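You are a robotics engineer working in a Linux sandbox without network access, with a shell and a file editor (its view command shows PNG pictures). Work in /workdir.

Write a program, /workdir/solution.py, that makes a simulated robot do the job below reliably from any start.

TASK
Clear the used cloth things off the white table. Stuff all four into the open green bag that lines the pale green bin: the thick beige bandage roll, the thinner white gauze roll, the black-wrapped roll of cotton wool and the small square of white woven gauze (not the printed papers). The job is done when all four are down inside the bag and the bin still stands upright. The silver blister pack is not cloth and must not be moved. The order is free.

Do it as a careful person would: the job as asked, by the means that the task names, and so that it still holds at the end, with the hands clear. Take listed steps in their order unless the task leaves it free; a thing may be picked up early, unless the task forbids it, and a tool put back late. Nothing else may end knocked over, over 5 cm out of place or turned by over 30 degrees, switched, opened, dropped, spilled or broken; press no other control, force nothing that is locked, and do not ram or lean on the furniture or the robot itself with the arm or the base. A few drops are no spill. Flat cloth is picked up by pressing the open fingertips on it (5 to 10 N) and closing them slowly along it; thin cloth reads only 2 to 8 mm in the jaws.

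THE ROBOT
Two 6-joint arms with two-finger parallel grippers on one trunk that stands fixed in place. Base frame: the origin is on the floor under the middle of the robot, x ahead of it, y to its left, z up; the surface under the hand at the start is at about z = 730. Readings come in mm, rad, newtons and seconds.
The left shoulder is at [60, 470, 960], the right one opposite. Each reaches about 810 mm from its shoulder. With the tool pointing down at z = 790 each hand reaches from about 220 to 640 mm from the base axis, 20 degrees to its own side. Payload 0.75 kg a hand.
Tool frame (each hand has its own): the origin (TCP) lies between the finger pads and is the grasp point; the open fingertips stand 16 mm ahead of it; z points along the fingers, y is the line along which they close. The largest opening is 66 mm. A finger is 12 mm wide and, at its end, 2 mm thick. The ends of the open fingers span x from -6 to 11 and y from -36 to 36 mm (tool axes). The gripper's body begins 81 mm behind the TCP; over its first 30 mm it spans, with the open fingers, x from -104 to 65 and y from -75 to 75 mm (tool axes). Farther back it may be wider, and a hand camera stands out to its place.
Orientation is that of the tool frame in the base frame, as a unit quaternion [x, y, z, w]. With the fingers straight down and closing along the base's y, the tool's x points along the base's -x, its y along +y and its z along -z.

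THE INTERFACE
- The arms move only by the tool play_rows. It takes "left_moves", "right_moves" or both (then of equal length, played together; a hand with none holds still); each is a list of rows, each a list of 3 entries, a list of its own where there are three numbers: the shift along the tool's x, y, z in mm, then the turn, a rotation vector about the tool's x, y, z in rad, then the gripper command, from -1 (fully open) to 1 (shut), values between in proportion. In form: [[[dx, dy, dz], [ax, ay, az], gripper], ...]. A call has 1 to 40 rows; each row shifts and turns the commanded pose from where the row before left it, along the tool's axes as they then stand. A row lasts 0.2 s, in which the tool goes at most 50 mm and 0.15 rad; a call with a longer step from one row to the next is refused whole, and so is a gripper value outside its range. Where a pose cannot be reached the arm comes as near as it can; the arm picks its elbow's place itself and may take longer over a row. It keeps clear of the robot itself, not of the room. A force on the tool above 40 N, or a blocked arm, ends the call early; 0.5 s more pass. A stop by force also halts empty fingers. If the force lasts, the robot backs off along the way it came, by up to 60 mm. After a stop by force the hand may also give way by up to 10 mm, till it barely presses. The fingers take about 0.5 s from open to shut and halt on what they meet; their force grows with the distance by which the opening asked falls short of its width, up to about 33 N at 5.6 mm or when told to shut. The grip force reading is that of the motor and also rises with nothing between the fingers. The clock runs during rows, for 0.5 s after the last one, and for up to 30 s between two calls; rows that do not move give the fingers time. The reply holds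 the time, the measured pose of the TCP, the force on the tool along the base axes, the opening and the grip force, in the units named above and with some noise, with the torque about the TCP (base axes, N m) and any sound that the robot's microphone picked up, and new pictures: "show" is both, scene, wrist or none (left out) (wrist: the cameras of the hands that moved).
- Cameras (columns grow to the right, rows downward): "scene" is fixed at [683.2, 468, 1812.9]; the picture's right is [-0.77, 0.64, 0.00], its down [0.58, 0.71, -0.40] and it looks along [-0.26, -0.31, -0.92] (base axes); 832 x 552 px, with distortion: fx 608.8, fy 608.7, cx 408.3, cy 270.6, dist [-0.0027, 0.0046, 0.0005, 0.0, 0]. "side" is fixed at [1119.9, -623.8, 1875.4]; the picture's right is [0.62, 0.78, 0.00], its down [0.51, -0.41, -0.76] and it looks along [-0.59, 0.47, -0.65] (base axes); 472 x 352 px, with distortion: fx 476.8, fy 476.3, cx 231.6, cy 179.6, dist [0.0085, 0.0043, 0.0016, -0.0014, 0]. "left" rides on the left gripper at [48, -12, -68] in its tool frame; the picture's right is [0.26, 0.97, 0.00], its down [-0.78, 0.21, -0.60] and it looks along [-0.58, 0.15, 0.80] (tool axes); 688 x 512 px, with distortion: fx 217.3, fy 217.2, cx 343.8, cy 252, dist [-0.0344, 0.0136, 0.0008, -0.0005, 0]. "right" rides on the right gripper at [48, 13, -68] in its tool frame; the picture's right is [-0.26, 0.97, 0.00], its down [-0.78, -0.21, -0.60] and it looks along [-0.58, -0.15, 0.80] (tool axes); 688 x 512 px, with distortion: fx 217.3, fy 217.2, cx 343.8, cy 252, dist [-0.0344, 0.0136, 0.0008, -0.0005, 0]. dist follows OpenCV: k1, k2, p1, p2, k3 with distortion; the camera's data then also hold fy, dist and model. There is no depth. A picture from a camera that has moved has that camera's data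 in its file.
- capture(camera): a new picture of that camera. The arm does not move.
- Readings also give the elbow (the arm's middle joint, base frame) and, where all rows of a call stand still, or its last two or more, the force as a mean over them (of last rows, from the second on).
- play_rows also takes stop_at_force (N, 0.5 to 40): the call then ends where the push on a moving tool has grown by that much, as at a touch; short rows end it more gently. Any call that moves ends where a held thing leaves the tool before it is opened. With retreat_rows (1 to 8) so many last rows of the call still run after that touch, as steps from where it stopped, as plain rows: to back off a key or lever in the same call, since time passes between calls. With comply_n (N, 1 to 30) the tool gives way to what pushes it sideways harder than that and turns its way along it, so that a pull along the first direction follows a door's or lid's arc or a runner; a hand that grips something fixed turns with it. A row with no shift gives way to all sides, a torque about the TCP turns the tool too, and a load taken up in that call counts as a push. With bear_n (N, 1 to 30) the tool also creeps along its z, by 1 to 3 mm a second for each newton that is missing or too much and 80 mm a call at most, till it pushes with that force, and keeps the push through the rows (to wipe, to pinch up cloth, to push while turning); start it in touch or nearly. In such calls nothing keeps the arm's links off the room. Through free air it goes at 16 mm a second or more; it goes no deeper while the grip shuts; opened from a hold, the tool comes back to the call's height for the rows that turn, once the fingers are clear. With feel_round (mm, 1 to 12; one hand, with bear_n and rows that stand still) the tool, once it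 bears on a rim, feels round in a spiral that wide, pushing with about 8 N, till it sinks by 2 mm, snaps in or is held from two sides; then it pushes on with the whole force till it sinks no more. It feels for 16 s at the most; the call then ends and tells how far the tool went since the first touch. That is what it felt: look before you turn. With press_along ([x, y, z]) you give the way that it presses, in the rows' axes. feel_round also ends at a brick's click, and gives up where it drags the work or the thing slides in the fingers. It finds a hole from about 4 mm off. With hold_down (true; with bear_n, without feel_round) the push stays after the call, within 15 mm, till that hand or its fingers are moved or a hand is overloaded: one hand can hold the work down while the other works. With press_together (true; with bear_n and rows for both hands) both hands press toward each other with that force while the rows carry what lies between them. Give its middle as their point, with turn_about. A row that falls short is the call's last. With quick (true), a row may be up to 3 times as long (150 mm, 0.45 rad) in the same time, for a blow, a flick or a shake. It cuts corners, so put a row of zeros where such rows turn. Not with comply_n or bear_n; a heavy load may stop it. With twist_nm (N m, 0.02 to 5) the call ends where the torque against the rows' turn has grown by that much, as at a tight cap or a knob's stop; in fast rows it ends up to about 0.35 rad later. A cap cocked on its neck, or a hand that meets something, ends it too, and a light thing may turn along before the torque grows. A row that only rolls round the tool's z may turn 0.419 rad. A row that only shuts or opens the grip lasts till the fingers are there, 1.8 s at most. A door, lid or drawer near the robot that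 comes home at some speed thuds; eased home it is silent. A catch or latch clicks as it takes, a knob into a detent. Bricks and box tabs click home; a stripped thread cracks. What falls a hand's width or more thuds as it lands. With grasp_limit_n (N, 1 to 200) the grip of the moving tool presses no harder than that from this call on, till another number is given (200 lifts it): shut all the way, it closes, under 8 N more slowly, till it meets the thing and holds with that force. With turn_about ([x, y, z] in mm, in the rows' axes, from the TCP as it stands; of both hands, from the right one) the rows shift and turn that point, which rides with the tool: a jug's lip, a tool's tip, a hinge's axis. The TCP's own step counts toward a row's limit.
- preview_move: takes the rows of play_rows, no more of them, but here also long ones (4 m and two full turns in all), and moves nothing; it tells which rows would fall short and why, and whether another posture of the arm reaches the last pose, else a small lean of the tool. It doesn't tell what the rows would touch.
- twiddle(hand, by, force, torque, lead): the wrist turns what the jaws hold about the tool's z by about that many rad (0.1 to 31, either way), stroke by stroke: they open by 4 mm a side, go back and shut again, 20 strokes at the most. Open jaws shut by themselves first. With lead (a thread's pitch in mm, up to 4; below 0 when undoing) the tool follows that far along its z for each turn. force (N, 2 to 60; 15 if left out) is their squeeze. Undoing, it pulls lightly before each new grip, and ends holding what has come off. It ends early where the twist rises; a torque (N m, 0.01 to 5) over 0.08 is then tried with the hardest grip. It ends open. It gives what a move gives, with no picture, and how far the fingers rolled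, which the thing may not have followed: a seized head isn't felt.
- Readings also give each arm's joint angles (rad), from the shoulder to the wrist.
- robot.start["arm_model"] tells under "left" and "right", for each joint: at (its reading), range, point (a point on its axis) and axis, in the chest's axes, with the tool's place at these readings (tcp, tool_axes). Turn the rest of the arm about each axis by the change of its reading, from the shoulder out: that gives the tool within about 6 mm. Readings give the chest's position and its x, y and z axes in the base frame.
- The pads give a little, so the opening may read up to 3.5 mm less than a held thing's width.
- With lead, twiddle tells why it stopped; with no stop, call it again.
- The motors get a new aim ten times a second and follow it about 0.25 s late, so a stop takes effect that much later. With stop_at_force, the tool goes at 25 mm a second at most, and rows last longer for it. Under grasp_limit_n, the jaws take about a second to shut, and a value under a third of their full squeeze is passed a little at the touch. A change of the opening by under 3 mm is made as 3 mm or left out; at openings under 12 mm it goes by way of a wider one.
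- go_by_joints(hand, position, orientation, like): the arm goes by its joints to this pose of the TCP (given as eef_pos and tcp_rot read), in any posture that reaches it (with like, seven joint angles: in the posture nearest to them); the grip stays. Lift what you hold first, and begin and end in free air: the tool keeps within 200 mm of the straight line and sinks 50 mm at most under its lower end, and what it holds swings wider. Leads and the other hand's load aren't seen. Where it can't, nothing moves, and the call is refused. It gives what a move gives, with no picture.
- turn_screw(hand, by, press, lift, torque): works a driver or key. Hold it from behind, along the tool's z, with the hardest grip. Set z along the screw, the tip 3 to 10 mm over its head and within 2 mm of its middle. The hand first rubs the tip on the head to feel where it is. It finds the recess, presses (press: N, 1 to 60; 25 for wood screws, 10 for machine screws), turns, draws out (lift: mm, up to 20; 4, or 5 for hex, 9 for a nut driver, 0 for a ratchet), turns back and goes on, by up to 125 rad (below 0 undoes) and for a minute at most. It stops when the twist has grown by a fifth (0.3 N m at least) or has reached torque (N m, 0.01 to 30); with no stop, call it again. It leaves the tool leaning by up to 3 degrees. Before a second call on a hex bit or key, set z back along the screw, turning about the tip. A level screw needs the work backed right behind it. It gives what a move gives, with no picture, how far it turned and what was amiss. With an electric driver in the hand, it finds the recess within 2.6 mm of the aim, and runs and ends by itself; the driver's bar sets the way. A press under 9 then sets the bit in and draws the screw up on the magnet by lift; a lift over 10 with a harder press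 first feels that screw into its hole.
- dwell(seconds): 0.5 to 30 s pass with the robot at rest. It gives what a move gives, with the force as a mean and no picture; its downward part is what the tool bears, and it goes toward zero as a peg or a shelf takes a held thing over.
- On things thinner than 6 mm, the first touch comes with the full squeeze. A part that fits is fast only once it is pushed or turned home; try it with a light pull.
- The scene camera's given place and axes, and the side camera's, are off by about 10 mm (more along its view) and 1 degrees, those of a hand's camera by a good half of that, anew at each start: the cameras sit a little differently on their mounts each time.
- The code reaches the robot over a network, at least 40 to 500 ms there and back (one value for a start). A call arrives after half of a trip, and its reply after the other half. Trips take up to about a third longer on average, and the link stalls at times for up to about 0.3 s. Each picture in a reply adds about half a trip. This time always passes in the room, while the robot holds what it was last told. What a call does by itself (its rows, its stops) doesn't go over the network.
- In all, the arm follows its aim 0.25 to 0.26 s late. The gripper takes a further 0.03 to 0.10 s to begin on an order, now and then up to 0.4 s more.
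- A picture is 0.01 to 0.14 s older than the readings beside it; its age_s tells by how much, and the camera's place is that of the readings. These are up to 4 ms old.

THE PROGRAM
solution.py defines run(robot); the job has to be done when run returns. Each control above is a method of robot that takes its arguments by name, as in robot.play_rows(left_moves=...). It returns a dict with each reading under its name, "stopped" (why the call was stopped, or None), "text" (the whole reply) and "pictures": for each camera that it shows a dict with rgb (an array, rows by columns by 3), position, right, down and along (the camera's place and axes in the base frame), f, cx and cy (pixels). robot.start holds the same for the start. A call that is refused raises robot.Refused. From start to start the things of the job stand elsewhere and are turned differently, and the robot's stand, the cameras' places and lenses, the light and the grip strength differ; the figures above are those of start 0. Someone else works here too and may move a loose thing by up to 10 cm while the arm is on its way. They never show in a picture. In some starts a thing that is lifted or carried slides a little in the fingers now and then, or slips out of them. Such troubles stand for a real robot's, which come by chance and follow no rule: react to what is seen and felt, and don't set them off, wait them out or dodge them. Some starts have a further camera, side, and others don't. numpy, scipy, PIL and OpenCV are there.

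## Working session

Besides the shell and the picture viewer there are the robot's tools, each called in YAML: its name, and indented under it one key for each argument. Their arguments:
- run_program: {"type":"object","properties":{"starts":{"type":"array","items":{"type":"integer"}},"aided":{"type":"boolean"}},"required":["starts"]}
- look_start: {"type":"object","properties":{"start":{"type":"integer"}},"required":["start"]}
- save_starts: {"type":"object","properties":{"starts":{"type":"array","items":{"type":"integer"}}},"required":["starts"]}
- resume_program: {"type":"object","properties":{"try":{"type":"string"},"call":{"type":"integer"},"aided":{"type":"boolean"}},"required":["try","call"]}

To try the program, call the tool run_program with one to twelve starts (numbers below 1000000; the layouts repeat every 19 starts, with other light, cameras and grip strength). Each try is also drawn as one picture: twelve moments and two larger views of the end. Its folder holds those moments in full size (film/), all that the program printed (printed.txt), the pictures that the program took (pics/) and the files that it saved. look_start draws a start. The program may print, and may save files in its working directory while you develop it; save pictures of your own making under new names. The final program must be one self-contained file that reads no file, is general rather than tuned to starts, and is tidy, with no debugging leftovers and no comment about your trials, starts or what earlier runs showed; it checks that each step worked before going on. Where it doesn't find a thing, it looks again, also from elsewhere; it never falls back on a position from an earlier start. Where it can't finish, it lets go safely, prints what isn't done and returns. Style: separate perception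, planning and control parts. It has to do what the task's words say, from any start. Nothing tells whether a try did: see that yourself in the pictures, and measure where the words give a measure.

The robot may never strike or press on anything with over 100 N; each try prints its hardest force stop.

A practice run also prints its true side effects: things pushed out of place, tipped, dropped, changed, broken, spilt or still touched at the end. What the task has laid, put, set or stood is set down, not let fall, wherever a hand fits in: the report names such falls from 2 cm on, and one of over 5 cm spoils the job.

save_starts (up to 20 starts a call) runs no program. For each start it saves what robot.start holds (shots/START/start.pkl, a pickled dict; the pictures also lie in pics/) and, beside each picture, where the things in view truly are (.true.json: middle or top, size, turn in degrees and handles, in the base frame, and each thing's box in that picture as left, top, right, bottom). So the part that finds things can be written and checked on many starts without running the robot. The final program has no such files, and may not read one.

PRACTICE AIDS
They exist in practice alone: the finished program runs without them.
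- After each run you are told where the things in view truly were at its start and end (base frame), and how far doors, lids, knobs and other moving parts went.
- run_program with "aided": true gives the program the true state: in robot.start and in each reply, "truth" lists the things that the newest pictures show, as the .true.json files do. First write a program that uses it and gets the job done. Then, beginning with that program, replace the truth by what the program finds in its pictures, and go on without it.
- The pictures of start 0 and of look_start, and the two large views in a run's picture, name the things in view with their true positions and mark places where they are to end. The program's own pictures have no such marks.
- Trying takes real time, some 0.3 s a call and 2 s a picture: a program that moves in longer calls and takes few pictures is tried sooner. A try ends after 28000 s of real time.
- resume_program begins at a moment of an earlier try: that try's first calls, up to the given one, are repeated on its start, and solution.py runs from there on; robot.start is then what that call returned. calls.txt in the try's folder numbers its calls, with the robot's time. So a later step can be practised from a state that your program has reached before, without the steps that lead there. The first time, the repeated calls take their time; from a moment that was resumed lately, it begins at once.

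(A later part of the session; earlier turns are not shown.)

```bash
cd /workdir && ls && wc -l src/*.py && cat src/1_geometry.py
```

```text
build.py
grid.py
kin.py
lib.py
mont.py
p1.py
p2.py
pics
reg.py
runs
shots
solution.py
src
start0
summ.py
t1.py
t10.py
t11.py
t12.py
t2.py
t3.py
t4.py
t5.py
t6.py
t7.py
t8.py
t9.py
util.py
v
  269 src/1_geometry.py
  357 src/2_calib.py
   93 src/4_find.py
  193 src/6_plan.py
   88 src/7_control.py
 1000 total
"""Clear three cloth rolls and a gauze square off a table into a lined bin.

Lengths are in mm, angles in rad, places in the base frame.  The parts:

  Geometry    the arms' kinematics and the shapes of the things
  Perception  calibrates cameras and arms on the table, finds the bin and the things
  Planning    grasps, places of release and paths that keep clear of the bin
  Control     moves a hand along a path and works its fingers
  Task        picks and stows one thing after another, and checks each step
"""
from dataclasses import dataclass
from itertools import product

import cv2
import numpy as np
from scipy import optimize, sparse
from scipy.sparse.csgraph import dijkstra
from scipy.spatial.transform import Rotation, Slerp

# ======================================================================== Geometry

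HANDS = ("left", "right")
TABLE_Z = 730.0
UP = np.array([0.0, 0.0, 1.0])
FULL_OPENING = 66.0
TIP_AHEAD = 16.0


def rotation(vector):
    return Rotation.from_rotvec(vector).as_matrix()


def rotation_vector(matrix):
    return Rotation.from_matrix(matrix).as_rotvec()


def turn(axis, angle):
    """Rotation matrices about the x (0), y (1) or z (2) axis, for one angle or an array of them."""
    cos, sin = np.cos(angle), np.sin(angle)
    i, j = (axis + 1) % 3, (axis + 2) % 3
    matrix = np.zeros(np.shape(angle) + (3, 3))
    matrix[..., axis, axis] = 1
    matrix[..., i, i], matrix[..., j, j] = cos, cos
    matrix[..., i, j], matrix[..., j, i] = -sin, sin
    return matrix


def heading(angle):
    return turn(2, angle)[..., 0]


def unit(vectors):
    return vectors / np.linalg.norm(vectors, axis=-1, keepdims=True)


def downward(azimuth, lean=0.0, twist=0.0):
    """Tool axes: fingers down, leaning towards an azimuth, then twisted about themselves."""
    return turn(2, azimuth) @ turn(1, np.pi - lean) @ turn(2, twist)


def placed(points, origin, axes):
    """Points of a moving frame in the base frame, for one pose or an array of them."""
    return origin[..., None, :] + points @ np.swapaxes(axes, -1, -2)


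def grid(*axes):
    """Every combination of the given values, one to a row."""
    return np.array(list(product(*axes)), float)


def shortfall(value, wanted):
    """Zero where a value is as large as wanted, growing to one where it is nil."""
    return np.maximum(1 - value / wanted, 0)**2


def minimise(cost, low, high, first=1500, brood=300, rounds=8):
    """Evolutionary search within bounds; `cost` rates an array of rows.  Gives the best row and its cost."""
    random = np.random.default_rng(0)
    low, high = np.asarray(low, float), np.asarray(high, float)
    rows = random.uniform(low, high, (first, len(low)))
    costs = cost(rows)
    for spread, kept in zip(np.geomspace(0.15, 0.01, rounds), np.geomspace(40, 4, rounds)):
        best = np.argsort(costs)[:int(kept)]
        young = rows[random.choice(best, brood)] + random.normal(size=(brood, len(low))) * spread * (high - low)
        young = young.clip(low, high)
        rows, costs = np.vstack([rows[best], young]), np.append(costs[best], cost(young))
    return rows[np.argmin(costs)], costs.min()


class Chain:
    """Kinematics of one arm.  Its angles: waist, shoulder, elbow, forearm roll, wrist pitch, twist.

    A posture holds the true angles, which differ from the readings by `offsets`.
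    """

    UPPER_ARM = np.array([59.55, 0.0, 300.0])
    FOREARM = 300.0
    WRIST_TO_TCP = 199.7
    LOWEST = np.array([-1.9, -1.2, 0.36, -1.9, 0.25, -2.8])
    HIGHEST = np.array([1.9, 1.17, 2.7, 1.9, 2.1, 2.8])

    def __init__(self, hand, start):
        self.hand = hand
        model = start["arm_model"][hand]
        self.shoulder = np.add(start["chest position"], model["point"][1])
        side = np.sign(model["axis"][0][2])
        self.signs = np.array([side, 1, 1, side, 1, side])
        self.offsets = np.zeros(6)

    def angles(self, reading):
        return np.delete(reading[f"{self.hand}_joint angles"], 2) * self.signs

    def azimuth(self, point):
        return np.arctan2(point[1] - self.shoulder[1], point[0] - self.shoulder[0])

    def links(self, angles):
        """Elbow, TCP and the tool's axes, for one posture or an array of them."""
        q = np.moveaxis(angles, -1, 0)
        upper = turn(2, q[0]) @ turn(1, q[1])
        fore = upper @ turn(1, q[2])
        axes = fore @ turn(2, q[3]) @ turn(1, q[4]) @ turn(2, q[5])
        elbow = self.shoulder + upper @ self.UPPER_ARM
        return elbow, elbow + self.FOREARM * fore[..., 2] + self.WRIST_TO_TCP * axes[..., 2], axes

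    def tool(self, angles):
        return self.links(angles)[1:]

    def solve(self, tcp, axes):
        """The elbow-up postures for these tool poses; beyond reach, the elbow comes out overstretched."""
        wrist = tcp - self.WRIST_TO_TCP * axes[..., 2] - self.shoulder
        upper, crook = np.linalg.norm(self.UPPER_ARM), np.arctan2(self.UPPER_ARM[0], self.UPPER_ARM[2])
        span = np.linalg.norm(wrist, axis=-1)
        cosine = (span**2 - upper**2 - self.FOREARM**2) / (2 * upper * self.FOREARM)
        bend = np.arccos(np.clip(cosine, -1, 1)) - np.maximum(cosine - 1, 0)
        waist = np.arctan2(wrist[..., 1], wrist[..., 0])
        shoulder = (np.arccos(wrist[..., 2] / span) - crook
                    - np.arctan2(self.FOREARM * np.sin(bend), upper + self.FOREARM * np.cos(bend)))
        elbow = bend + crook
        rest = np.swapaxes(turn(2, waist) @ turn(1, shoulder + elbow), -1, -2) @ axes
        return np.stack([waist, shoulder, elbow, np.arctan2(rest[..., 1, 2], rest[..., 0, 2]),
                         np.arccos(np.clip(rest[..., 2, 2], -1, 1)),
                         np.arctan2(rest[..., 2, 1], -rest[..., 2, 0])], -1)

    def margin(self, postures):
        """How far postures keep off the joints' ends, the stretched elbow and the straight wrist."""
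        readings = postures - self.offsets
        return np.minimum(readings - self.LOWEST, self.HIGHEST - readings).min(-1)


def box_points(x, y, z, spacing=38.0):
    """Points all over the faces of a box with these ranges."""
    points = grid(*(np.linspace(*span, int(np.ceil(np.ptp(span) / spacing)) + 1) for span in (x, y, z)))
    return points[((points == points.min(0)) | (points == points.max(0))).any(1)]


FINGER_POINTS = np.concatenate([np.linspace(tip, root, 4) * (1, side, 1) for side in (-1, 1) for tip, root in (
    ((-6, 36, TIP_AHEAD), (-22, 60, -60)), ((11, 36, TIP_AHEAD), (26, 60, -60)))])
JAW_POINTS = grid((-8, 12), (-33, 33), (-40, -25, -10, 3, TIP_AHEAD))
HAND_POINTS = np.vstack([
    box_points((-25, 30), (-75, 75), (-108, -70)),                                      # the fingers' rail
    box_points((-108, -55), (-27, 27), (-138, -88)),                                    # the block on its back
    [(x, y, z) for x, z in ((57, -62), (67, -80), (55, -95)) for y in (-25, 25)]])      # the camera
LINK_RADII = np.concatenate([np.full(4, 42.0), np.full(9, 30.0), np.full(3, 36.0)])


def arm_points(chain, postures):
    """Points on the fingers and on the hand, and the middles of balls of LINK_RADII along the links."""
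    elbow, tcp, axes = chain.links(postures)
    wrist, palm = (tcp - back * axes[..., 2] for back in (chain.WRIST_TO_TCP, 135))
    links = [a + share * (b - a) for a, b, count in ((chain.shoulder, elbow, 4), (elbow, wrist, 10), (wrist, palm, 2))
             for share in np.linspace(0, 1, count + 1)[1:]]
    return placed(FINGER_POINTS, tcp, axes), placed(HAND_POINTS, tcp, axes), np.stack(links, -2)


@dataclass(frozen=True)
class Kind:
    name: str
    colour: str
    length: float
    width: float
    flat: bool = False

    @property
    def radius(self):
        return 1.0 if self.flat else self.width / 2


GAUZE = Kind("gauze roll", "pale", 70, 28)
SQUARE = Kind("gauze square", "pale", 70, 70, flat=True)
FOLDED = Kind("gauze square", "pale", 68, 44, flat=True)
BANDAGE = Kind("bandage roll", "brown", 77, 41)
COTTON = Kind("cotton wool roll", "black", 86, 33)
KINDS = GAUZE, SQUARE, FOLDED, BANDAGE, COTTON


@dataclass
class Thing:
    """A thing that lies on the table, with the heading of its long side."""

    kind: Kind
    place: np.ndarray
    yaw: float
    score: float = 0.0

    @property
    def centre(self):
        return np.append(self.place, TABLE_Z + self.kind.radius)

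    def spine(self):
        return self.centre + np.outer(np.linspace(-0.45, 0.45, 5) * self.kind.length, heading(self.yaw))

    def distance(self, points):
        along, across, up = np.moveaxis((points - self.centre) @ turn(2, self.yaw), -1, 0)
        return np.maximum(np.abs(along) - self.kind.length / 2, np.hypot(across, up) - self.kind.radius)


def rounded_box_distance(x, y, half_x, half_y, corner):
    x, y = np.abs(x) - half_x + corner, np.abs(y) - half_y + corner
    return np.hypot(np.maximum(x, 0), np.maximum(y, 0)) + np.minimum(np.maximum(x, y), 0) - corner


@dataclass
class Bin:
    """The tapering square bin; its handle hangs towards `yaw`, under the bag's loose skirt."""

    place: np.ndarray
    yaw: float

    FLOOR_Z, HEM_Z, PIVOT_Z, RIM_Z = TABLE_Z + np.array([6, 120, 222, 262])
    FOOT_HALF, RIM_HALF, SKIRT_HALF, CORNER = 93.0, 117.0, 132.0, 33.0
    HANDLE_REACH, HANDLE_SLOPE = 183.0, 0.383
    SKIRT_GIVE = 15.0

    def _local(self, points):
        x, y = points[..., 0] - self.place[0], points[..., 1] - self.place[1]
        cos, sin = np.cos(self.yaw), np.sin(self.yaw)
        return cos * x + sin * y, np.abs(cos * y - sin * x), points[..., 2]

    def _wall(self, x, y, z):
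        half = np.interp(z, (TABLE_Z, self.RIM_Z), (self.FOOT_HALF, self.RIM_HALF))
        return rounded_box_distance(x, y, half, half, self.CORNER)

    def _skirt(self, x, y, z):
        drop = np.interp(z, (self.HEM_Z + 35, self.RIM_Z), (1, 0))
        half = self.RIM_HALF + drop * (self.SKIRT_HALF - self.RIM_HALF)
        bulge = drop * (self.HANDLE_REACH + 5 - self.SKIRT_HALF) / 2
        return rounded_box_distance(x - bulge, y, half + bulge, half, self.CORNER + 25 * drop)

    def _handle(self, x, y, z):
        return np.max([-x, x - self.HANDLE_REACH - 6, y - self.RIM_HALF - 4, 0.735 * x + 0.678 * y - 171,
                       0.93 * np.abs(z - self.PIVOT_Z + self.HANDLE_SLOPE * x) - 9], 0)

    def beside(self, points):
        """Level distance from the outside of the bin or, above its hem, of the skirt."""
        local = self._local(points)
        return np.where(local[2] < self.HEM_Z, self._wall(*local), self._skirt(*local))

    def inside(self, points):
        """Distance from the bag's walls, positive within them."""
        local = self._local(points)
        return -self._wall(*local) - np.interp(local[2], (TABLE_Z, self.RIM_Z), (4, 8))

    def distance(self, points):
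        """Distance from whatever of the bin does not give way."""
        local = self._local(points)
        skirt = np.maximum(self._skirt(*local), self.HEM_Z - local[2]) + self.SKIRT_GIVE
        block = np.min([self._wall(*local), skirt, self._handle(*local)], 0)
        return np.max([block, local[2] - self.RIM_Z, self.inside(points)], 0)
```

```bash
cd /workdir && cat src/2_calib.py
```

```text
# ======================================================================== Perception

class TableGrid:
    """Square cells over a part of the table; rows run along x and columns along y."""

    def __init__(self, low, high, cell=1.0):
        self.low, self.cell = np.asarray(low, float), cell
        self.xy = np.stack(np.meshgrid(np.arange(low[0], high[0], cell), np.arange(low[1], high[1], cell),
                                       indexing="ij"), -1)

    def points(self, height):
        return np.dstack([self.xy, np.full(self.xy.shape[:2], height)])

    def place(self, pixels):
        return self.low + np.asarray(pixels, float)[..., ::-1] * self.cell


class View:
    """A picture with its lens and the best known pose of its camera."""

    def __init__(self, camera, picture):
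        self.camera = camera
        self.rgb = np.ascontiguousarray(picture["rgb"], np.uint8)
        self.focal = np.array([picture["f"], picture.get("fy", picture["f"])])
        self.centre = np.array([picture["cx"], picture["cy"]])
        self.distortion = np.array(picture.get("dist", np.zeros(5)), float)
        self.position = np.array(picture["position"], float)
        self.axes = Rotation.from_matrix(np.array([picture[k] for k in ("right", "down", "along")]).T).as_matrix()
        self.given = self.position, self.axes
        self.angles = self.opening = self.colours = None
        self.blocked = np.zeros(self.rgb.shape[:2], bool)

    def project(self, points):
        local = (points - self.position) @ self.axes
        x, y = np.moveaxis(np.clip(local[..., :2] / np.maximum(local[..., 2:], 1e-3), -3, 3), -1, 0)
        k1, k2, p1, p2, k3 = self.distortion
        r2 = x * x + y * y
        gain = 1 + r2 * (k1 + r2 * (k2 + r2 * k3))
        bent = np.stack([x * gain + 2 * p1 * x * y + p2 * (r2 + 2 * x * x),
                         y * gain + 2 * p2 * x * y + p1 * (r2 + 2 * y * y)], -1)
        return bent * self.focal + self.centre

    def rays(self, pixels):
        """Directions in the camera's own axes."""
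        bent = ((np.asarray(pixels, float) - self.centre) / self.focal).reshape(-1, 1, 2)
        flat = cv2.undistortPointsIter(bent, np.eye(3), self.distortion, None, None, (3, 30, 1e-8))[:, 0]
        return np.column_stack([flat, np.ones(len(flat))])

    def at_height(self, rays, height):
        ways = rays @ self.axes.T
        return self.position + ways * (height - self.position[2]) / ways[:, 2:]

    def sample(self, image, points):
        """An image's values at a 2-D array of points, and whether each point is in view."""
        pixels = self.project(points).astype(np.float32)
        column, row = pixels[..., 0], pixels[..., 1]
        free = np.uint8(~self.blocked)
        free[:2] = free[-2:] = free[:, :2] = free[:, -2:] = 0
        return (cv2.remap(image, column, row, cv2.INTER_LINEAR, borderMode=cv2.BORDER_REPLICATE),
                cv2.remap(free, column, row, cv2.INTER_NEAREST) > 0)

    def colour_at(self, colour, points):
        """A colour's share at points on the table, and each point's weight: nil if hidden, more if near."""
        values, seen = self.sample(np.dstack([getattr(self.colours, colour), self.colours.bag]), points)
        sharpness = np.minimum(self.focal[0] / np.linalg.norm(points - self.position, axis=-1), 1.5)
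        return values[..., 0], sharpness * (seen & (values[..., 1] < 0.5))

    def block_arm(self, chain, posture):
        """Marks the pixels that an arm may cover."""
        fingers, hand, links = arm_points(chain, posture)
        points = np.vstack([fingers, hand, links])
        radii = np.append(np.full(len(fingers) + len(hand), 28.0), LINK_RADII + 22)
        depths = (points - self.position) @ self.axes[:, 2]
        mask = np.uint8(self.blocked)
        for pixel, radius, depth in zip(self.project(points), radii, depths):
            if depth > 100:
                cv2.circle(mask, np.int32(pixel).tolist(), int(radius * self.focal[0] / depth), 1, -1)
        self.blocked = mask > 0

    def brightness(self):
        """Grey values, as a share of the bright surfaces' value."""
        grey = cv2.GaussianBlur(self.rgb.mean(2, dtype=np.float32), (0, 0), 0.7)
        return grey / max(float(np.percentile(grey[~self.blocked], 88)), 1.0)


def ramp(values, start, full):
    return np.clip((values - start) / (full - start), 0, 1)


class Colours:
    """How much each pixel of a view looks like each of the materials, judged against the table's white."""

    TABLE = TableGrid((280, -330), (720, 560), 4.0)

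    def __init__(self, view, known_tint=None):
        red, green, blue = np.moveaxis(np.log(cv2.GaussianBlur(np.float32(view.rgb), (0, 0), 1.0) + 4), -1, 0)
        tones = np.dstack([(red + green + blue) / 3, (red + green) / 2 - blue, green - (red + blue) / 2])
        samples, seen = view.sample(tones, self.TABLE.points(TABLE_Z))
        self.tint = self._table_tint(samples[seen], known_tint) if seen.any() else known_tint
        white, in_light, by_shade = self.tint
        shade = np.clip(white - tones[..., :1], 0, 0.7)
        light = np.exp(tones[..., 0] - white)
        warm, green = np.moveaxis(np.float32(tones[..., 1:] - in_light - shade * by_shade), -1, 0)
        self.pale = (ramp(warm, 0.016, 0.038) * ramp(warm, 0.2, 0.13) * ramp(green - 0.3 * warm, 0.025, 0.01)
                     * ramp(light, 0.25, 0.42))
        self.brown = ramp(warm, 0.13, 0.2) * ramp(np.abs(green - 0.3 * warm), 0.09, 0.05) * ramp(light, 0.95, 0.75)
        self.black = ramp(light, 0.42, 0.28) * ramp(warm, 0.13, 0.06)
        self.green = ramp(green - 0.4 * np.maximum(warm, 0), 0.012, 0.04) * ramp(light, 0.12, 0.22)
        self.bag = cv2.dilate(np.float32(cv2.GaussianBlur(self.green, (0, 0), 2) > 0.7), np.ones((5, 5)))

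    @staticmethod
    def _table_tint(samples, known):
        """The table's lightness, its tint in the light, and how shade changes that."""
        if known is None:
            samples = samples[samples[:, 0] > np.percentile(samples[:, 0], 85) - 0.9]
            samples = samples[samples[:, 2] < np.percentile(samples[:, 2], 15) + 0.035]
        else:
            samples = samples[(samples[:, 0] > known[0] - 1) & (np.abs(samples[:, 2] - known[1][1]) < 0.02)]
            if len(samples) < 1500:
                return known
        white = float(np.percentile(samples[:, 0], 70))
        shade = np.column_stack([np.ones(len(samples)), np.clip(white - samples[:, 0], 0, 0.7)])
        tint = np.vstack([np.median(samples[:, 1:], 0), (0, 0)])
        for tolerance in (0.03, 0.02, 0.012, 0.012):
            weights = 1 / (1 + ((samples[:, 1:] - shade @ tint)**2).sum(1) / tolerance**2)**2
            weighted = shade.T * weights
            tint = np.linalg.solve(weighted @ shade + np.diag([0, 0.002 * weights.sum()]), weighted @ samples[:, 1:])
        return white, tint[0], tint[1]


class Landmarks:
    """Marks on the table and on the bag's floor in one view, described as seen from straight above."""

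    AREA = TableGrid((260, -650), (950, 650), 1.25)
    FINDER = cv2.SIFT_create(contrastThreshold=0.012)

    def __init__(self, view):
        self.view = view
        points = self.AREA.points(TABLE_Z)
        top, seen = view.sample(view.brightness(), points)
        seen &= np.linalg.norm(self.AREA.xy - view.position[:2], axis=-1) < 3 * (view.position[2] - TABLE_Z)
        # Black lines belong to the room's floor or to things that stand out of the table's plane.
        usable = cv2.erode(np.uint8(seen), np.ones((7, 7))) & cv2.erode(np.uint8(~seen | (top > 0.3)), np.ones((21, 21)))
        top = np.uint8(np.clip(top * 190, 0, 255))
        found = self.FINDER.detect(top, usable)
        upright = [cv2.KeyPoint(*k.pt, k.size, 0, k.response, k.octave) for k in {k.pt: k for k in found}.values()]
        upright, self.looks = self.FINDER.compute(top, upright)
        self.rays, self.heights = np.zeros((0, 3)), np.zeros(0)
        if upright:
            places = np.column_stack([self.AREA.place([k.pt for k in upright]), np.full(len(upright), TABLE_Z)])
            self.rays = view.rays(view.project(places))
            in_bag = view.sample(cv2.blur(view.colours.green, (9, 9)), places[None])[0][0] > 0.8
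            self.heights = np.where(in_bag, Bin.FLOOR_Z, TABLE_Z)

    def match(self, other, within):
        """Both views' rays to the marks that they show in one level plane, and the marks' heights."""
        if min(len(self.rays), len(other.rays)) < 8:
            return None
        mine, theirs = (side.view.at_height(side.rays, TABLE_Z)[:, :2] for side in (self, other))
        near = np.uint8(np.linalg.norm(mine[:, None] - theirs, axis=-1) < within + 30)
        pairs = np.array([(two[0].queryIdx, two[0].trainIdx)
                          for two in cv2.BFMatcher().knnMatch(self.looks, other.looks, k=2, mask=near)
                          if len(two) == 2 and two[0].distance < min(0.8 * two[1].distance, 260)], int).reshape(-1, 2)
        pairs = pairs[np.linalg.norm(mine[pairs[:, 0]] - theirs[pairs[:, 1]], axis=1) < within]
        if len(pairs) < 8:
            return None
        warp, agree = cv2.estimateAffine2D(mine[pairs[:, 0]], theirs[pairs[:, 1]], ransacReprojThreshold=2 + within / 40)
        if warp is None or agree.sum() < 7 or np.abs(warp[:, :2] - np.eye(2)).max() > 0.04 + within / 800:
            return None
        pairs = pairs[agree.ravel() > 0]
        pairs = pairs[np.unique(np.linspace(0, len(pairs) - 1, 50).astype(int))]
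        return self.rays[pairs[:, 0]], other.rays[pairs[:, 1]], self.heights[pairs[:, 0]]


def finger_mask(brightness):
    """The dark shapes that rise from the foot of a hand camera's picture."""
    dark = cv2.morphologyEx(np.uint8(brightness < 0.42), cv2.MORPH_OPEN, np.ones((3, 3)))
    dark[:150] = 0
    _, labels = cv2.connectedComponents(dark)
    return np.isin(labels, np.setdiff1d(labels[-40], 0))


def fingertip_pixels(brightness, expected):
    """The leading corners of the two open fingers, searched for round their expected pixels."""
    rows, columns = np.nonzero(finger_mask(brightness))
    corners = []
    for (column, row), inward in zip(expected, (1, -1)):
        near = np.hypot(columns - column, rows - row) < 60
        if not near.any():
            return None
        best = np.argmax(inward * columns[near] - 1.3 * rows[near])
        corner = np.float32([[columns[near][best], rows[near][best]]])
        corners.append(cv2.cornerSubPix(np.clip(brightness, 0.25, 0.6), corner, (5, 5), (-1, -1), (3, 30, 0.01))[0])
    return np.array(corners) if np.abs(np.array(corners) - expected).max() < 50 else None


class Calibration:
    """Finds where the cameras and the hands truly are by making all pictures agree on the table.

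    Unknowns, in blocks of six: each fixed camera's pose, each arm's joint offsets, each hand
    camera's seat on its mount, and the play that is left over in each picture from a hand.
    """

    FIXED_SPREAD = np.array([10, 10, 14, 0.015, 0.015, 0.015])
    JOINT_SPREAD = np.radians([1.5, 1.5, 2, 3, 4, 4])
    MOUNT_SPREAD = np.array([5, 5, 6, 0.01, 0.01, 0.01])
    PLAY_SPREAD = np.array([1.6, 1.6, 1.6, 0.006, 0.006, 0.006])
    TIP_CORNERS = np.array([[5.0, -33.0, TIP_AHEAD], [5.0, 33.0, TIP_AHEAD]])

    def __init__(self, chains):
        self.chains = chains
        self.values, self.spreads = {}, {}
        self.mounts, self.open_views, self.tip_rays = {}, {hand: [] for hand in HANDS}, {}
        self.marks, self.anchors, self.matches, self.tints = [], [], {}, {}
        for hand in HANDS:
            self._declare(("joints", hand), self.JOINT_SPREAD)
            self._declare(("mount", hand), self.MOUNT_SPREAD)

    def _declare(self, key, spread):
        self.values.setdefault(key, np.zeros(6))
        self.spreads[key] = spread

    def view(self, camera, reading):
        """A view of a reading's picture, posed as well as the calibration so far can tell."""
        view = View(camera, reading["pictures"][camera])
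        if camera in HANDS:
            view.angles, view.opening = self.chains[camera].angles(reading), reading[f"{camera}_opening"]
            alike = self.open_views[camera] if view.opening > FULL_OPENING - 1.5 else []
            fingers = np.uint8(finger_mask(np.max(alike + [view.brightness()], 0)))
            view.blocked = cv2.dilate(cv2.morphologyEx(fingers, cv2.MORPH_CLOSE, np.ones((21, 21))), np.ones((7, 7))) > 0
            tcp, axes = self.chains[camera].tool(view.angles)
            self.mounts.setdefault(camera, ((view.position - tcp) @ axes, axes.T @ view.axes))
            self._declare(view, self.PLAY_SPREAD)
        else:
            self._declare(camera, self.FIXED_SPREAD)
        view.position, view.axes = self._pose(view, self._unknowns(view))
        for hand, chain in self.chains.items():
            if hand != camera:
                view.block_arm(chain, chain.angles(reading) + chain.offsets)
        view.colours = Colours(view, self.tints.get(camera))
        self.tints[camera] = view.colours.tint
        return view

    def add(self, view, anchor=False):
        """Ties a view to the anchor views and the latest one; an anchor stays for all later views."""
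        marks = Landmarks(view)
        for other in self.anchors + [last for last in self.marks[-1:] if last not in self.anchors]:
            rays = marks.match(other, 130 if anchor and other.view.camera != view.camera else 25)
            if rays:
                self.matches[view, other.view] = rays
        self.marks.append(marks)
        if anchor:
            self.anchors.append(marks)
            if view.camera in HANDS and view.opening > FULL_OPENING - 1.5:
                self._find_fingertips(view)

    def _find_fingertips(self, view):
        self.open_views[view.camera].append(view.brightness())
        tcp, axes = self.chains[view.camera].tool(view.angles)
        local = (tcp + self.TIP_CORNERS @ axes.T - view.given[0]) @ view.given[1]
        expected = local[:, :2] / local[:, 2:] * view.focal + view.centre
        pixels = fingertip_pixels(np.max(self.open_views[view.camera], 0), expected)
        if pixels is not None:
            self.tip_rays[view.camera] = view.rays(pixels)

    @staticmethod
    def _keys(view):
        return [("joints", view.camera), ("mount", view.camera), view] if view.camera in HANDS else [view.camera]

    def _unknowns(self, view):
        return np.concatenate([self.values[key] for key in self._keys(view)])

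    def _seat(self, hand, error):
        place, axes = self.mounts[hand]
        return place + error[..., :3], rotation(error[..., 3:]) @ axes

    def _tool(self, view, unknowns):
        tcp, axes = self.chains[view.camera].tool(view.angles + unknowns[..., :6])
        return tcp + unknowns[..., 12:15], rotation(unknowns[..., 15:]) @ axes

    def _pose(self, view, unknowns):
        if view.camera not in HANDS:
            return view.given[0] + unknowns[..., :3], rotation(unknowns[..., 3:]) @ view.given[1]
        tcp, axes = self._tool(view, unknowns)
        place, seat = self._seat(view.camera, unknowns[..., 6:12])
        return tcp + (axes @ place[..., None])[..., 0], axes @ seat

    def true_tool(self, view):
        """Where the hand truly was when it took this view."""
        return self._tool(view, self._unknowns(view))

    def _tip_misfit(self, hand, error):
        place, axes = self._seat(hand, error)
        local = (self.TIP_CORNERS - place) @ axes
        return (local[:, :2] / local[:, 2:] - self.tip_rays[hand][:, :2]).ravel() / 0.003

    @staticmethod
    def _mark_misfit(positions, ways, focals, heights):
        """How far apart pairs of rays meet their marks' level, in pixels."""
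        reach = ways * (heights[:, None] - positions[..., 2:]) / ways[..., 2:]
        ends, pixel_size = positions + reach, np.linalg.norm(reach, axis=-1) / focals
        return (ends[0] - ends[1])[:, :2] / np.hypot(*pixel_size)[:, None]

    def _mark_equations(self, views, tolerance):
        """Weighted misfits of all matched marks, and their slopes by the views' poses."""
        index = np.array([np.concatenate([np.full(len(rays[0]), views.index(pair[side]))
                                          for pair, rays in self.matches.items()]) for side in (0, 1)])
        ways = np.array([np.concatenate([rays[side] @ pair[side].axes.T for pair, rays in self.matches.items()])
                         for side in (0, 1)])
        positions = np.array([view.position for view in views])[index]
        focals = np.array([view.focal[0] for view in views])[index]
        heights = np.concatenate([match[2] for match in self.matches.values()])
        misfit = self._mark_misfit(positions, ways, focals, heights)
        slopes = np.zeros(misfit.shape + (2, 6))
        for side, k in product((0, 1), range(6)):
            nudged, step = [positions.copy(), ways.copy()], np.eye(3)[k % 3] * 1e-5
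            nudged[k // 3][side] += step if k < 3 else np.cross(step, ways[side])
            slopes[:, :, side, k] = (self._mark_misfit(*nudged, focals, heights) - misfit) / 1e-5
        weight = 0.7 / np.sqrt(1 + (misfit**2).sum(1) / tolerance**2)
        columns = np.broadcast_to(6 * index.T[:, None, :, None] + np.arange(6), slopes.shape)
        matrix = sparse.csr_matrix(((slopes * weight[:, None, None, None]).ravel(), columns.ravel(),
                                    np.arange(0, slopes.size + 1, 12)), shape=(misfit.size, 6 * len(views)))
        return matrix, (misfit * weight[:, None]).ravel()

    def solve(self, tolerance=4.0):
        """Gauss-Newton steps that heed ever smaller misfits only, so that false matches drop out."""
        views = [marks.view for marks in self.marks]
        keys = list(dict.fromkeys(key for view in views for key in self._keys(view)))
        block = {key: np.arange(6 * i, 6 * i + 6) for i, key in enumerate(keys)}
        stiffness = np.concatenate([self.spreads[key] for key in keys])**-2.0
        while tolerance > 0.25:
            normal, gradient = np.diag(stiffness), stiffness * np.concatenate([self.values[key] for key in keys])
            if self.matches:
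                by_unknowns = np.zeros((6 * len(views), 6 * len(keys)))
                for i, view in enumerate(views):
                    unknowns = self._unknowns(view)
                    position, axes = self._pose(view, unknowns + 1e-5 * np.eye(len(unknowns)))
                    change = np.hstack([position - view.position, rotation_vector(axes @ view.axes.T)])
                    by_unknowns[6 * i:6 * i + 6, np.concatenate([block[k] for k in self._keys(view)])] = change.T / 1e-5
                slopes, misfit = self._mark_equations(views, max(tolerance, 0.6))
                normal += by_unknowns.T @ ((slopes.T @ slopes) @ by_unknowns)
                gradient += by_unknowns.T @ (slopes.T @ misfit)
            for hand in self.tip_rays:
                error, rows = self.values["mount", hand], block["mount", hand]
                slopes = optimize.approx_fprime(error, lambda e: self._tip_misfit(hand, e), 1e-6)
                normal[np.ix_(rows, rows)] += slopes.T @ slopes
                gradient[rows] += slopes.T @ self._tip_misfit(hand, error)
            step = np.linalg.solve(normal, gradient)
            for key in keys:
                self.values[key] = self.values[key] - step[block[key]]
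            for view in views:
                view.position, view.axes = self._pose(view, self._unknowns(view))
            tolerance *= 0.7
        for hand, chain in self.chains.items():
            chain.offsets = self.values["joints", hand]
```

```bash
cd /workdir && cat src/4_find.py src/6_plan.py
```

```text
class Outline:
    """Sample points just inside a kind's outline, and in four strips just outside it."""

    def __init__(self, kind):
        self.kind = kind
        long, wide = kind.length / 2, kind.width / 2
        lengthwise, crosswise = np.linspace(3 - long, long - 3, 7), np.linspace(2.5 - wide, wide - 2.5, 5)
        parts = [grid(lengthwise, crosswise)]
        parts += [grid(lengthwise, side * (wide + np.array([4, 9]))) for side in (-1, 1)]
        parts += [grid(end * (long + np.array([4, 9])), crosswise) for end in (-1, 1)]
        self.pattern = np.vstack(parts)
        self.parts = np.repeat(np.eye(5), [len(part) for part in parts], 0)

    def points(self, rows, camera):
        """The points for rows of x, y and yaw, where a camera at this position sees the outline."""
        centre = np.column_stack([rows[:, :2], np.full(len(rows), TABLE_Z + self.kind.radius)])
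        along = heading(rows[:, 2])
        ray = -UP if self.kind.flat else unit(centre - camera)
        slant = np.abs((ray * along).sum(1)).clip(0, 0.95)
        end_face = self.kind.radius * slant / np.sqrt(1 - slant**2)
        lengthwise = self.pattern[:, 0] + np.outer(end_face, self.parts[:, 4] - self.parts[:, 3])
        return (centre[:, None] + lengthwise[..., None] * along[:, None]
                + self.pattern[:, 1:] * unit(np.cross(along, ray))[:, None])

    def match(self, rows, views):
        """Near one where the kind's colour fills the outline and ends there, in all that is seen of it."""
        filled, seen = 0, 0
        for view in views:
            values, weights = view.colour_at(self.kind.colour, self.points(rows, view.position))
            filled, seen = filled + (values * weights) @ self.parts, seen + weights @ self.parts
        doubt = 0.02 * self.parts.sum(0)
        share = (filled + doubt * (0, 0.5, 0.5, 0.5, 0.5)) / (seen + doubt)
        return share[:, 0] - np.sort(share[:, 1:]) @ (0.15, 0.15, 0.4, 0.3)


def find_things(views, kinds, bin_, area, least):
    """The best match of at least `least` for each name, within an area of the table."""
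    matches = []
    for kind in kinds:
        points = area.points(TABLE_Z + kind.radius)
        filled, seen = 0, 0.02
        for view in views:
            values, weights = view.colour_at(kind.colour, points)
            filled, seen = filled + values * weights, seen + weights
        share, size = np.float32(filled / seen), np.sqrt(kind.length * kind.width) / area.cell
        blobs = cv2.GaussianBlur(share, (0, 0), size / 4) - cv2.GaussianBlur(share, (0, 0), size / 1.6)
        peaks = (blobs == cv2.dilate(blobs, np.ones((7, 7)))) & (blobs > 0.12) & (bin_.beside(points) > 5)
        outline = Outline(kind)
        for x, y in area.xy[peaks][np.argsort(-blobs[peaks])[:6]]:
            best, cost = minimise(lambda rows: -outline.match(rows, views), (x - 22, y - 22, -0.3),
                                  (x + 22, y + 22, np.pi + 0.3), first=400, brood=80)
            matches.append(Thing(kind, best[:2], best[2], -cost))
    found = {}
    for thing in sorted(matches, key=lambda match: -match.score):
        taken = any(np.linalg.norm(thing.place - other.place) < 25 for other in found.values())
        if thing.score >= least and not taken:
            found.setdefault(thing.kind.name, thing)
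    return found


def find_bin(views):
    """Fits the bin's outline to the green of the bag; None if they do not agree."""
    area = TableGrid((100, -500), (850, 850), 5.0)
    samples = [view.sample(view.colours.green, area.points(Bin.RIM_Z)) for view in views]
    share = sum(values * seen for values, seen in samples) / (0.3 + sum(seen for _, seen in samples))
    share = cv2.GaussianBlur(np.float32(share), (0, 0), 16)
    place = area.xy.reshape(-1, 2)[np.argmax(share)]

    heights = Bin.RIM_Z - np.array([0, 35, 70, 105, 140, 200, 260])
    slack = np.array([0, 6, 12, 16, 22, 10, 10])[:, None]
    window = TableGrid(place - 270, place + 270, 5.0).points(Bin.RIM_Z)
    rays, green = [], []
    for view in views:
        values, seen = view.sample(view.colours.green, window)
        way = window[seen] - view.position
        rays.append(view.position + way * ((heights - view.position[2]) / way[0, 2])[:, None, None])
        green.append(values[seen])
    rays, green = np.concatenate(rays, 1), np.concatenate(green)

    def misfit(pose, softness, every):
        """The rim is stiff, but the skirt may hang anywhere within its slack."""
        beside = Bin(pose[:2], pose[2]).beside(rays[:, ::every])
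        surely, perhaps = 0.5 - 0.5 * np.tanh([(beside + slack)[:5].min(0), (beside - slack).min(0)] / np.array(softness))
        return green[::every] - np.clip(green[::every], surely, perhaps)

    def fit(pose, softness, every):
        return optimize.least_squares(misfit, pose, x_scale=(100, 100, 1), args=(softness, every), xtol=1e-3, ftol=1e-4)

    best = min((fit((*place, yaw), 12, 7) for yaw in np.radians(np.arange(0, 360, 30))), key=lambda found: found.cost)
    best = min((fit(best.x + (0, 0, yaw), 5, 3) for yaw in np.radians([0, 90, 180, 270])), key=lambda found: found.cost)
    best = fit(best.x, 2.5, 1)
    return Bin(best.x[:2], best.x[2]), 2 * best.cost / green.sum()

# ======================================================================== Planning

@dataclass
class Load:
    """A held thing, as a row of balls in the tool's frame."""

    points: np.ndarray
    radius: float

    @classmethod
    def of(cls, thing, tcp, axes):
        if thing.kind.flat:
            return cls(np.array([[-15.0, 0, TIP_AHEAD], [15.0, 0, TIP_AHEAD]]), 20.0)
        return cls((thing.spine() - tcp) @ axes, thing.kind.radius)


@dataclass
class Stroke:
    """A straight way for one hand, from free air down to where it takes or leaves a thing."""

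    hand: str
    tcp: np.ndarray
    axes: np.ndarray
    back: np.ndarray
    cost: float

    @property
    def top(self):
        return self.tcp + self.back


class Space:
    """The room that an arm has between the bin, the rolls and whatever else stands on the table."""

    LOW_CLUTTER, TALL_CLUTTER = 45.0, 220.0
    ROOMY = 50.0

    def __init__(self, bin_, things):
        self.bin, self.things = bin_, things

    def bin_clearance(self, chain, postures, load=None):
        fingers, hand, links = arm_points(chain, postures)
        parts = [(fingers, 0), (hand, 0), (links, LINK_RADII)]
        if load:
            parts.append((placed(load.points, *chain.tool(postures)), load.radius))
        return np.min([(self.bin.distance(points) - radius).min(-1) for points, radius in parts], 0)

    def table_clearance(self, chain, postures, kind):
        """The hand's room beside the rolls of other kinds, and its height over the table."""
        fingers, hand, _ = arm_points(chain, postures)
        both, height = np.concatenate([fingers, hand], -2), hand[..., 2].min(-1) - TABLE_Z
        return np.min([height + 20] + [thing.distance(both).min(-1) for thing in self.things
                                       if thing.kind != kind and not thing.kind.flat], 0), height

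    def travel_clearance(self, chain, postures, load, ends):
        """Room on the way: away from its ends, the hand passes over anything that may stand there."""
        points = np.concatenate(arm_points(chain, postures)[:2], -2)
        away = np.min([np.linalg.norm(points[..., :2] - end[:2], axis=-1) for end in ends], 0)
        above = points[..., 2] - TABLE_Z - np.interp(away, (130, 380), (self.LOW_CLUTTER, self.TALL_CLUTTER))
        return np.minimum(above.min(-1), self.bin_clearance(chain, postures, load))

    def route(self, chain, start, goal, load=None):
        """The shortest roomy way between two postures through a net of random ones, or None."""
        ends = np.array([start, goal])
        places = chain.tool(ends)[0]
        room_at_ends = self.travel_clearance(chain, ends, load, places)

        def leg(a, b):
            return np.linspace(a, b, int(np.abs(b - a).max() / 0.05) + 2)

        def roomy(postures):
            from_ends = np.abs(postures[:, None, :5] - ends[:, :5]).max(-1)
            need = np.minimum((room_at_ends + 60 * from_ends).min(1), self.ROOMY) - 4
            return self.travel_clearance(chain, postures, load, places) >= need

        random = np.random.default_rng(0)
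        nodes = start + random.uniform(-0.1, 1.1, (1500, 1)).clip(0, 1) * (goal - start)
        nodes += random.normal(size=nodes.shape) * (0.3, 0.35, 0.35, 0.2, 0.3, 0.2) * random.uniform(0.2, 1, (1500, 1))
        nodes = nodes[chain.margin(nodes) > 0]
        nodes = np.vstack([ends, nodes[roomy(nodes)][:200]])
        marks = np.hstack([chain.tool(nodes)[0], 120 * nodes])
        lengths = np.linalg.norm(marks[:, None] - marks, axis=-1) + 25
        for _ in range(600):
            before = dijkstra(lengths, indices=1, return_predecessors=True)[1]
            if before[0] < 0:
                break
            path = [0]
            while path[-1] != 1:
                path.append(before[path[-1]])
            legs = {(i, j): leg(nodes[i], nodes[j]) for i, j in zip(path, path[1:])}
            blocked = [pair for pair, postures in legs.items() if not roomy(postures).all()]
            if not blocked:
                return np.vstack(list(legs.values()))
            for i, j in blocked:
                lengths[i, j] = lengths[j, i] = np.inf
        return None


def straight(chain, start, end):
    """Postures along the straight line between two tool poses."""
    share = np.linspace(0, 1, 17)[1:]
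    axes = Slerp([0, 1], Rotation.from_matrix([start[1], end[1]]))(share).as_matrix()
    return chain.solve(start[0] + np.outer(share, end[0] - start[0]), axes)


TIP_HEIGHT = 7.0
STROKE_LENGTH = 100.0
UNFIT = 100.0


def unfit(*reserves):
    """A prohibitive cost wherever one of the reserves is negative, sloping towards where none is."""
    lack = sum(np.maximum(-reserve, 0) for reserve in reserves)
    return np.where(lack > 0, UNFIT + lack, 0)


def pinch_poses(thing, rows):
    """Poses with both fingertips on a flat thing, and how awkward they are."""
    yaw, lean = rows.T
    axes = downward(yaw, lean)
    tcp = thing.centre - axes @ (2.5, 0, TIP_AHEAD) + 8.5 * np.abs(np.sin(lean))[:, None] * UP
    return tcp, axes, 3 * lean**2


def grip_poses(thing, rows):
    """Poses with the open fingers on both sides of a roll, and how awkward they are."""
    way, lean, tilt, skew, slide, extra = rows.T
    upright = turn(2, thing.yaw + np.pi * np.round(way) + skew) @ turn(0, tilt)
    axes = upright @ turn(1, np.pi - lean)
    tcp = thing.centre + np.outer(slide * thing.kind.length, heading(thing.yaw))
    rise = np.maximum(TABLE_Z + TIP_HEIGHT - placed(FINGER_POINTS, tcp, axes)[..., 2].min(1), 0) / np.cos(tilt) + extra
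    tcp += rise[:, None] * upright[..., 2]
    bite = TIP_AHEAD * np.cos(lean) + 6 * np.abs(np.sin(lean)) - rise
    leeway = thing.distance(placed(JAW_POINTS, tcp, axes)).min(1)
    return tcp, axes, (1.2 * lean**2 + 5 * tilt**2 + 3 * skew**2 + 10 * slide**2 + 3 * shortfall(bite, 10)
                       + 3 * shortfall(leeway, 12) + unfit(bite - 2, leeway - 3))


def plan_grasp(chain, space, thing, near=None):
    """The best way for a hand down to a thing, or None; `near` is a posture to stay close to."""
    if thing.kind.flat:
        poses, low, high = pinch_poses, (-np.pi, -0.7), (np.pi, 0.7)
    else:
        poses, low, high = grip_poses, (0, -1.08, -0.38, -0.6, -0.33, 0), (1, 1.08, 0.38, 0.6, 0.33, 8)

    def strokes(rows):
        tcp, axes, cost = poses(thing, rows[:, 1:])
        return tcp, axes, STROKE_LENGTH * unit(rows[:, :1] * UP - axes[..., 2]), cost + 0.2 * np.abs(rows[:, 0])

    def rate(rows):
        tcp, axes, back, cost = strokes(rows)
        postures = np.stack([chain.solve(tcp + share * back, axes) for share in (0, 0.3, 0.65, 1)], 1)
        margin = chain.margin(postures).min(1)
        cost += (shortfall(margin.clip(0), 0.2) + 0.12 * postures[:, 0, 3]**2 + 0.04 * postures[:, 0, 5]**2
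                 + unfit(100 * margin))
        if near is not None:
            cost += np.linalg.norm(postures[:, -1] - near, axis=1)
        fit = cost < UNFIT
        by_bin = space.bin_clearance(chain, postures[fit]).min(1)
        by_rolls, height = np.min(space.table_clearance(chain, postures[fit], thing.kind), -1)
        cost[fit] += (4 * shortfall(by_bin, 45) + 2 * shortfall(by_rolls, 18) + 2 * shortfall(height, 40)
                      + unfit(by_bin - 3, by_rolls - 2, height - 8))
        cost[~fit] += 50
        return cost

    best, cost = minimise(rate, (-0.2, *low), (1.5, *high), first=12000, rounds=10)
    return Stroke(chain.hand, *(part[0] for part in strokes(best[None])[:3]), cost) if cost < UNFIT else None


def plan_release(chain, space, load, pile, used):
    """The way down into the bag that brings the load nearest to the pile, apart from the `used` places."""
    bin_ = space.bin
    top = bin_.RIM_Z + Space.ROOMY + 10

    def strokes(rows):
        yaw, lean, tilt, x, y, gap = rows.T
        axes = turn(2, chain.azimuth(bin_.place)) @ turn(0, tilt) @ downward(0 * yaw, lean, yaw)
        below = load.radius - (load.points @ axes[:, 2].T).min(0)
        bottom = bin_.FLOOR_Z + pile + gap
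        tcp = np.column_stack([bin_.place[0] + x, bin_.place[1] + y, bottom + below])
        return tcp, axes, np.outer(top - bottom, UP)

    def rate(rows):
        tcp, axes, back = strokes(rows)
        postures = np.stack([chain.solve(tcp + share * back, axes) for share in (0, 0.2, 0.5, 1)], 1)
        room = space.bin_clearance(chain, postures, load).min(1)
        crowding = sum(shortfall(np.linalg.norm(tcp[:, :2] - place[:2], axis=1), 60) for place in used)
        return (6 * shortfall(room, 26) + rows[:, 5] / 40 + 0.06 * rows[:, 0]**2 + 0.5 * crowding
                + unfit(room - 6, 100 * chain.margin(postures).min(1)))

    best, cost = minimise(rate, (-2.6, -0.2, -0.2, -45, -45, 0), (2.6, 0.2, 0.2, 45, 45, 170), rounds=12)
    return Stroke(chain.hand, *(part[0] for part in strokes(best[None])), cost) if cost < UNFIT else None
```

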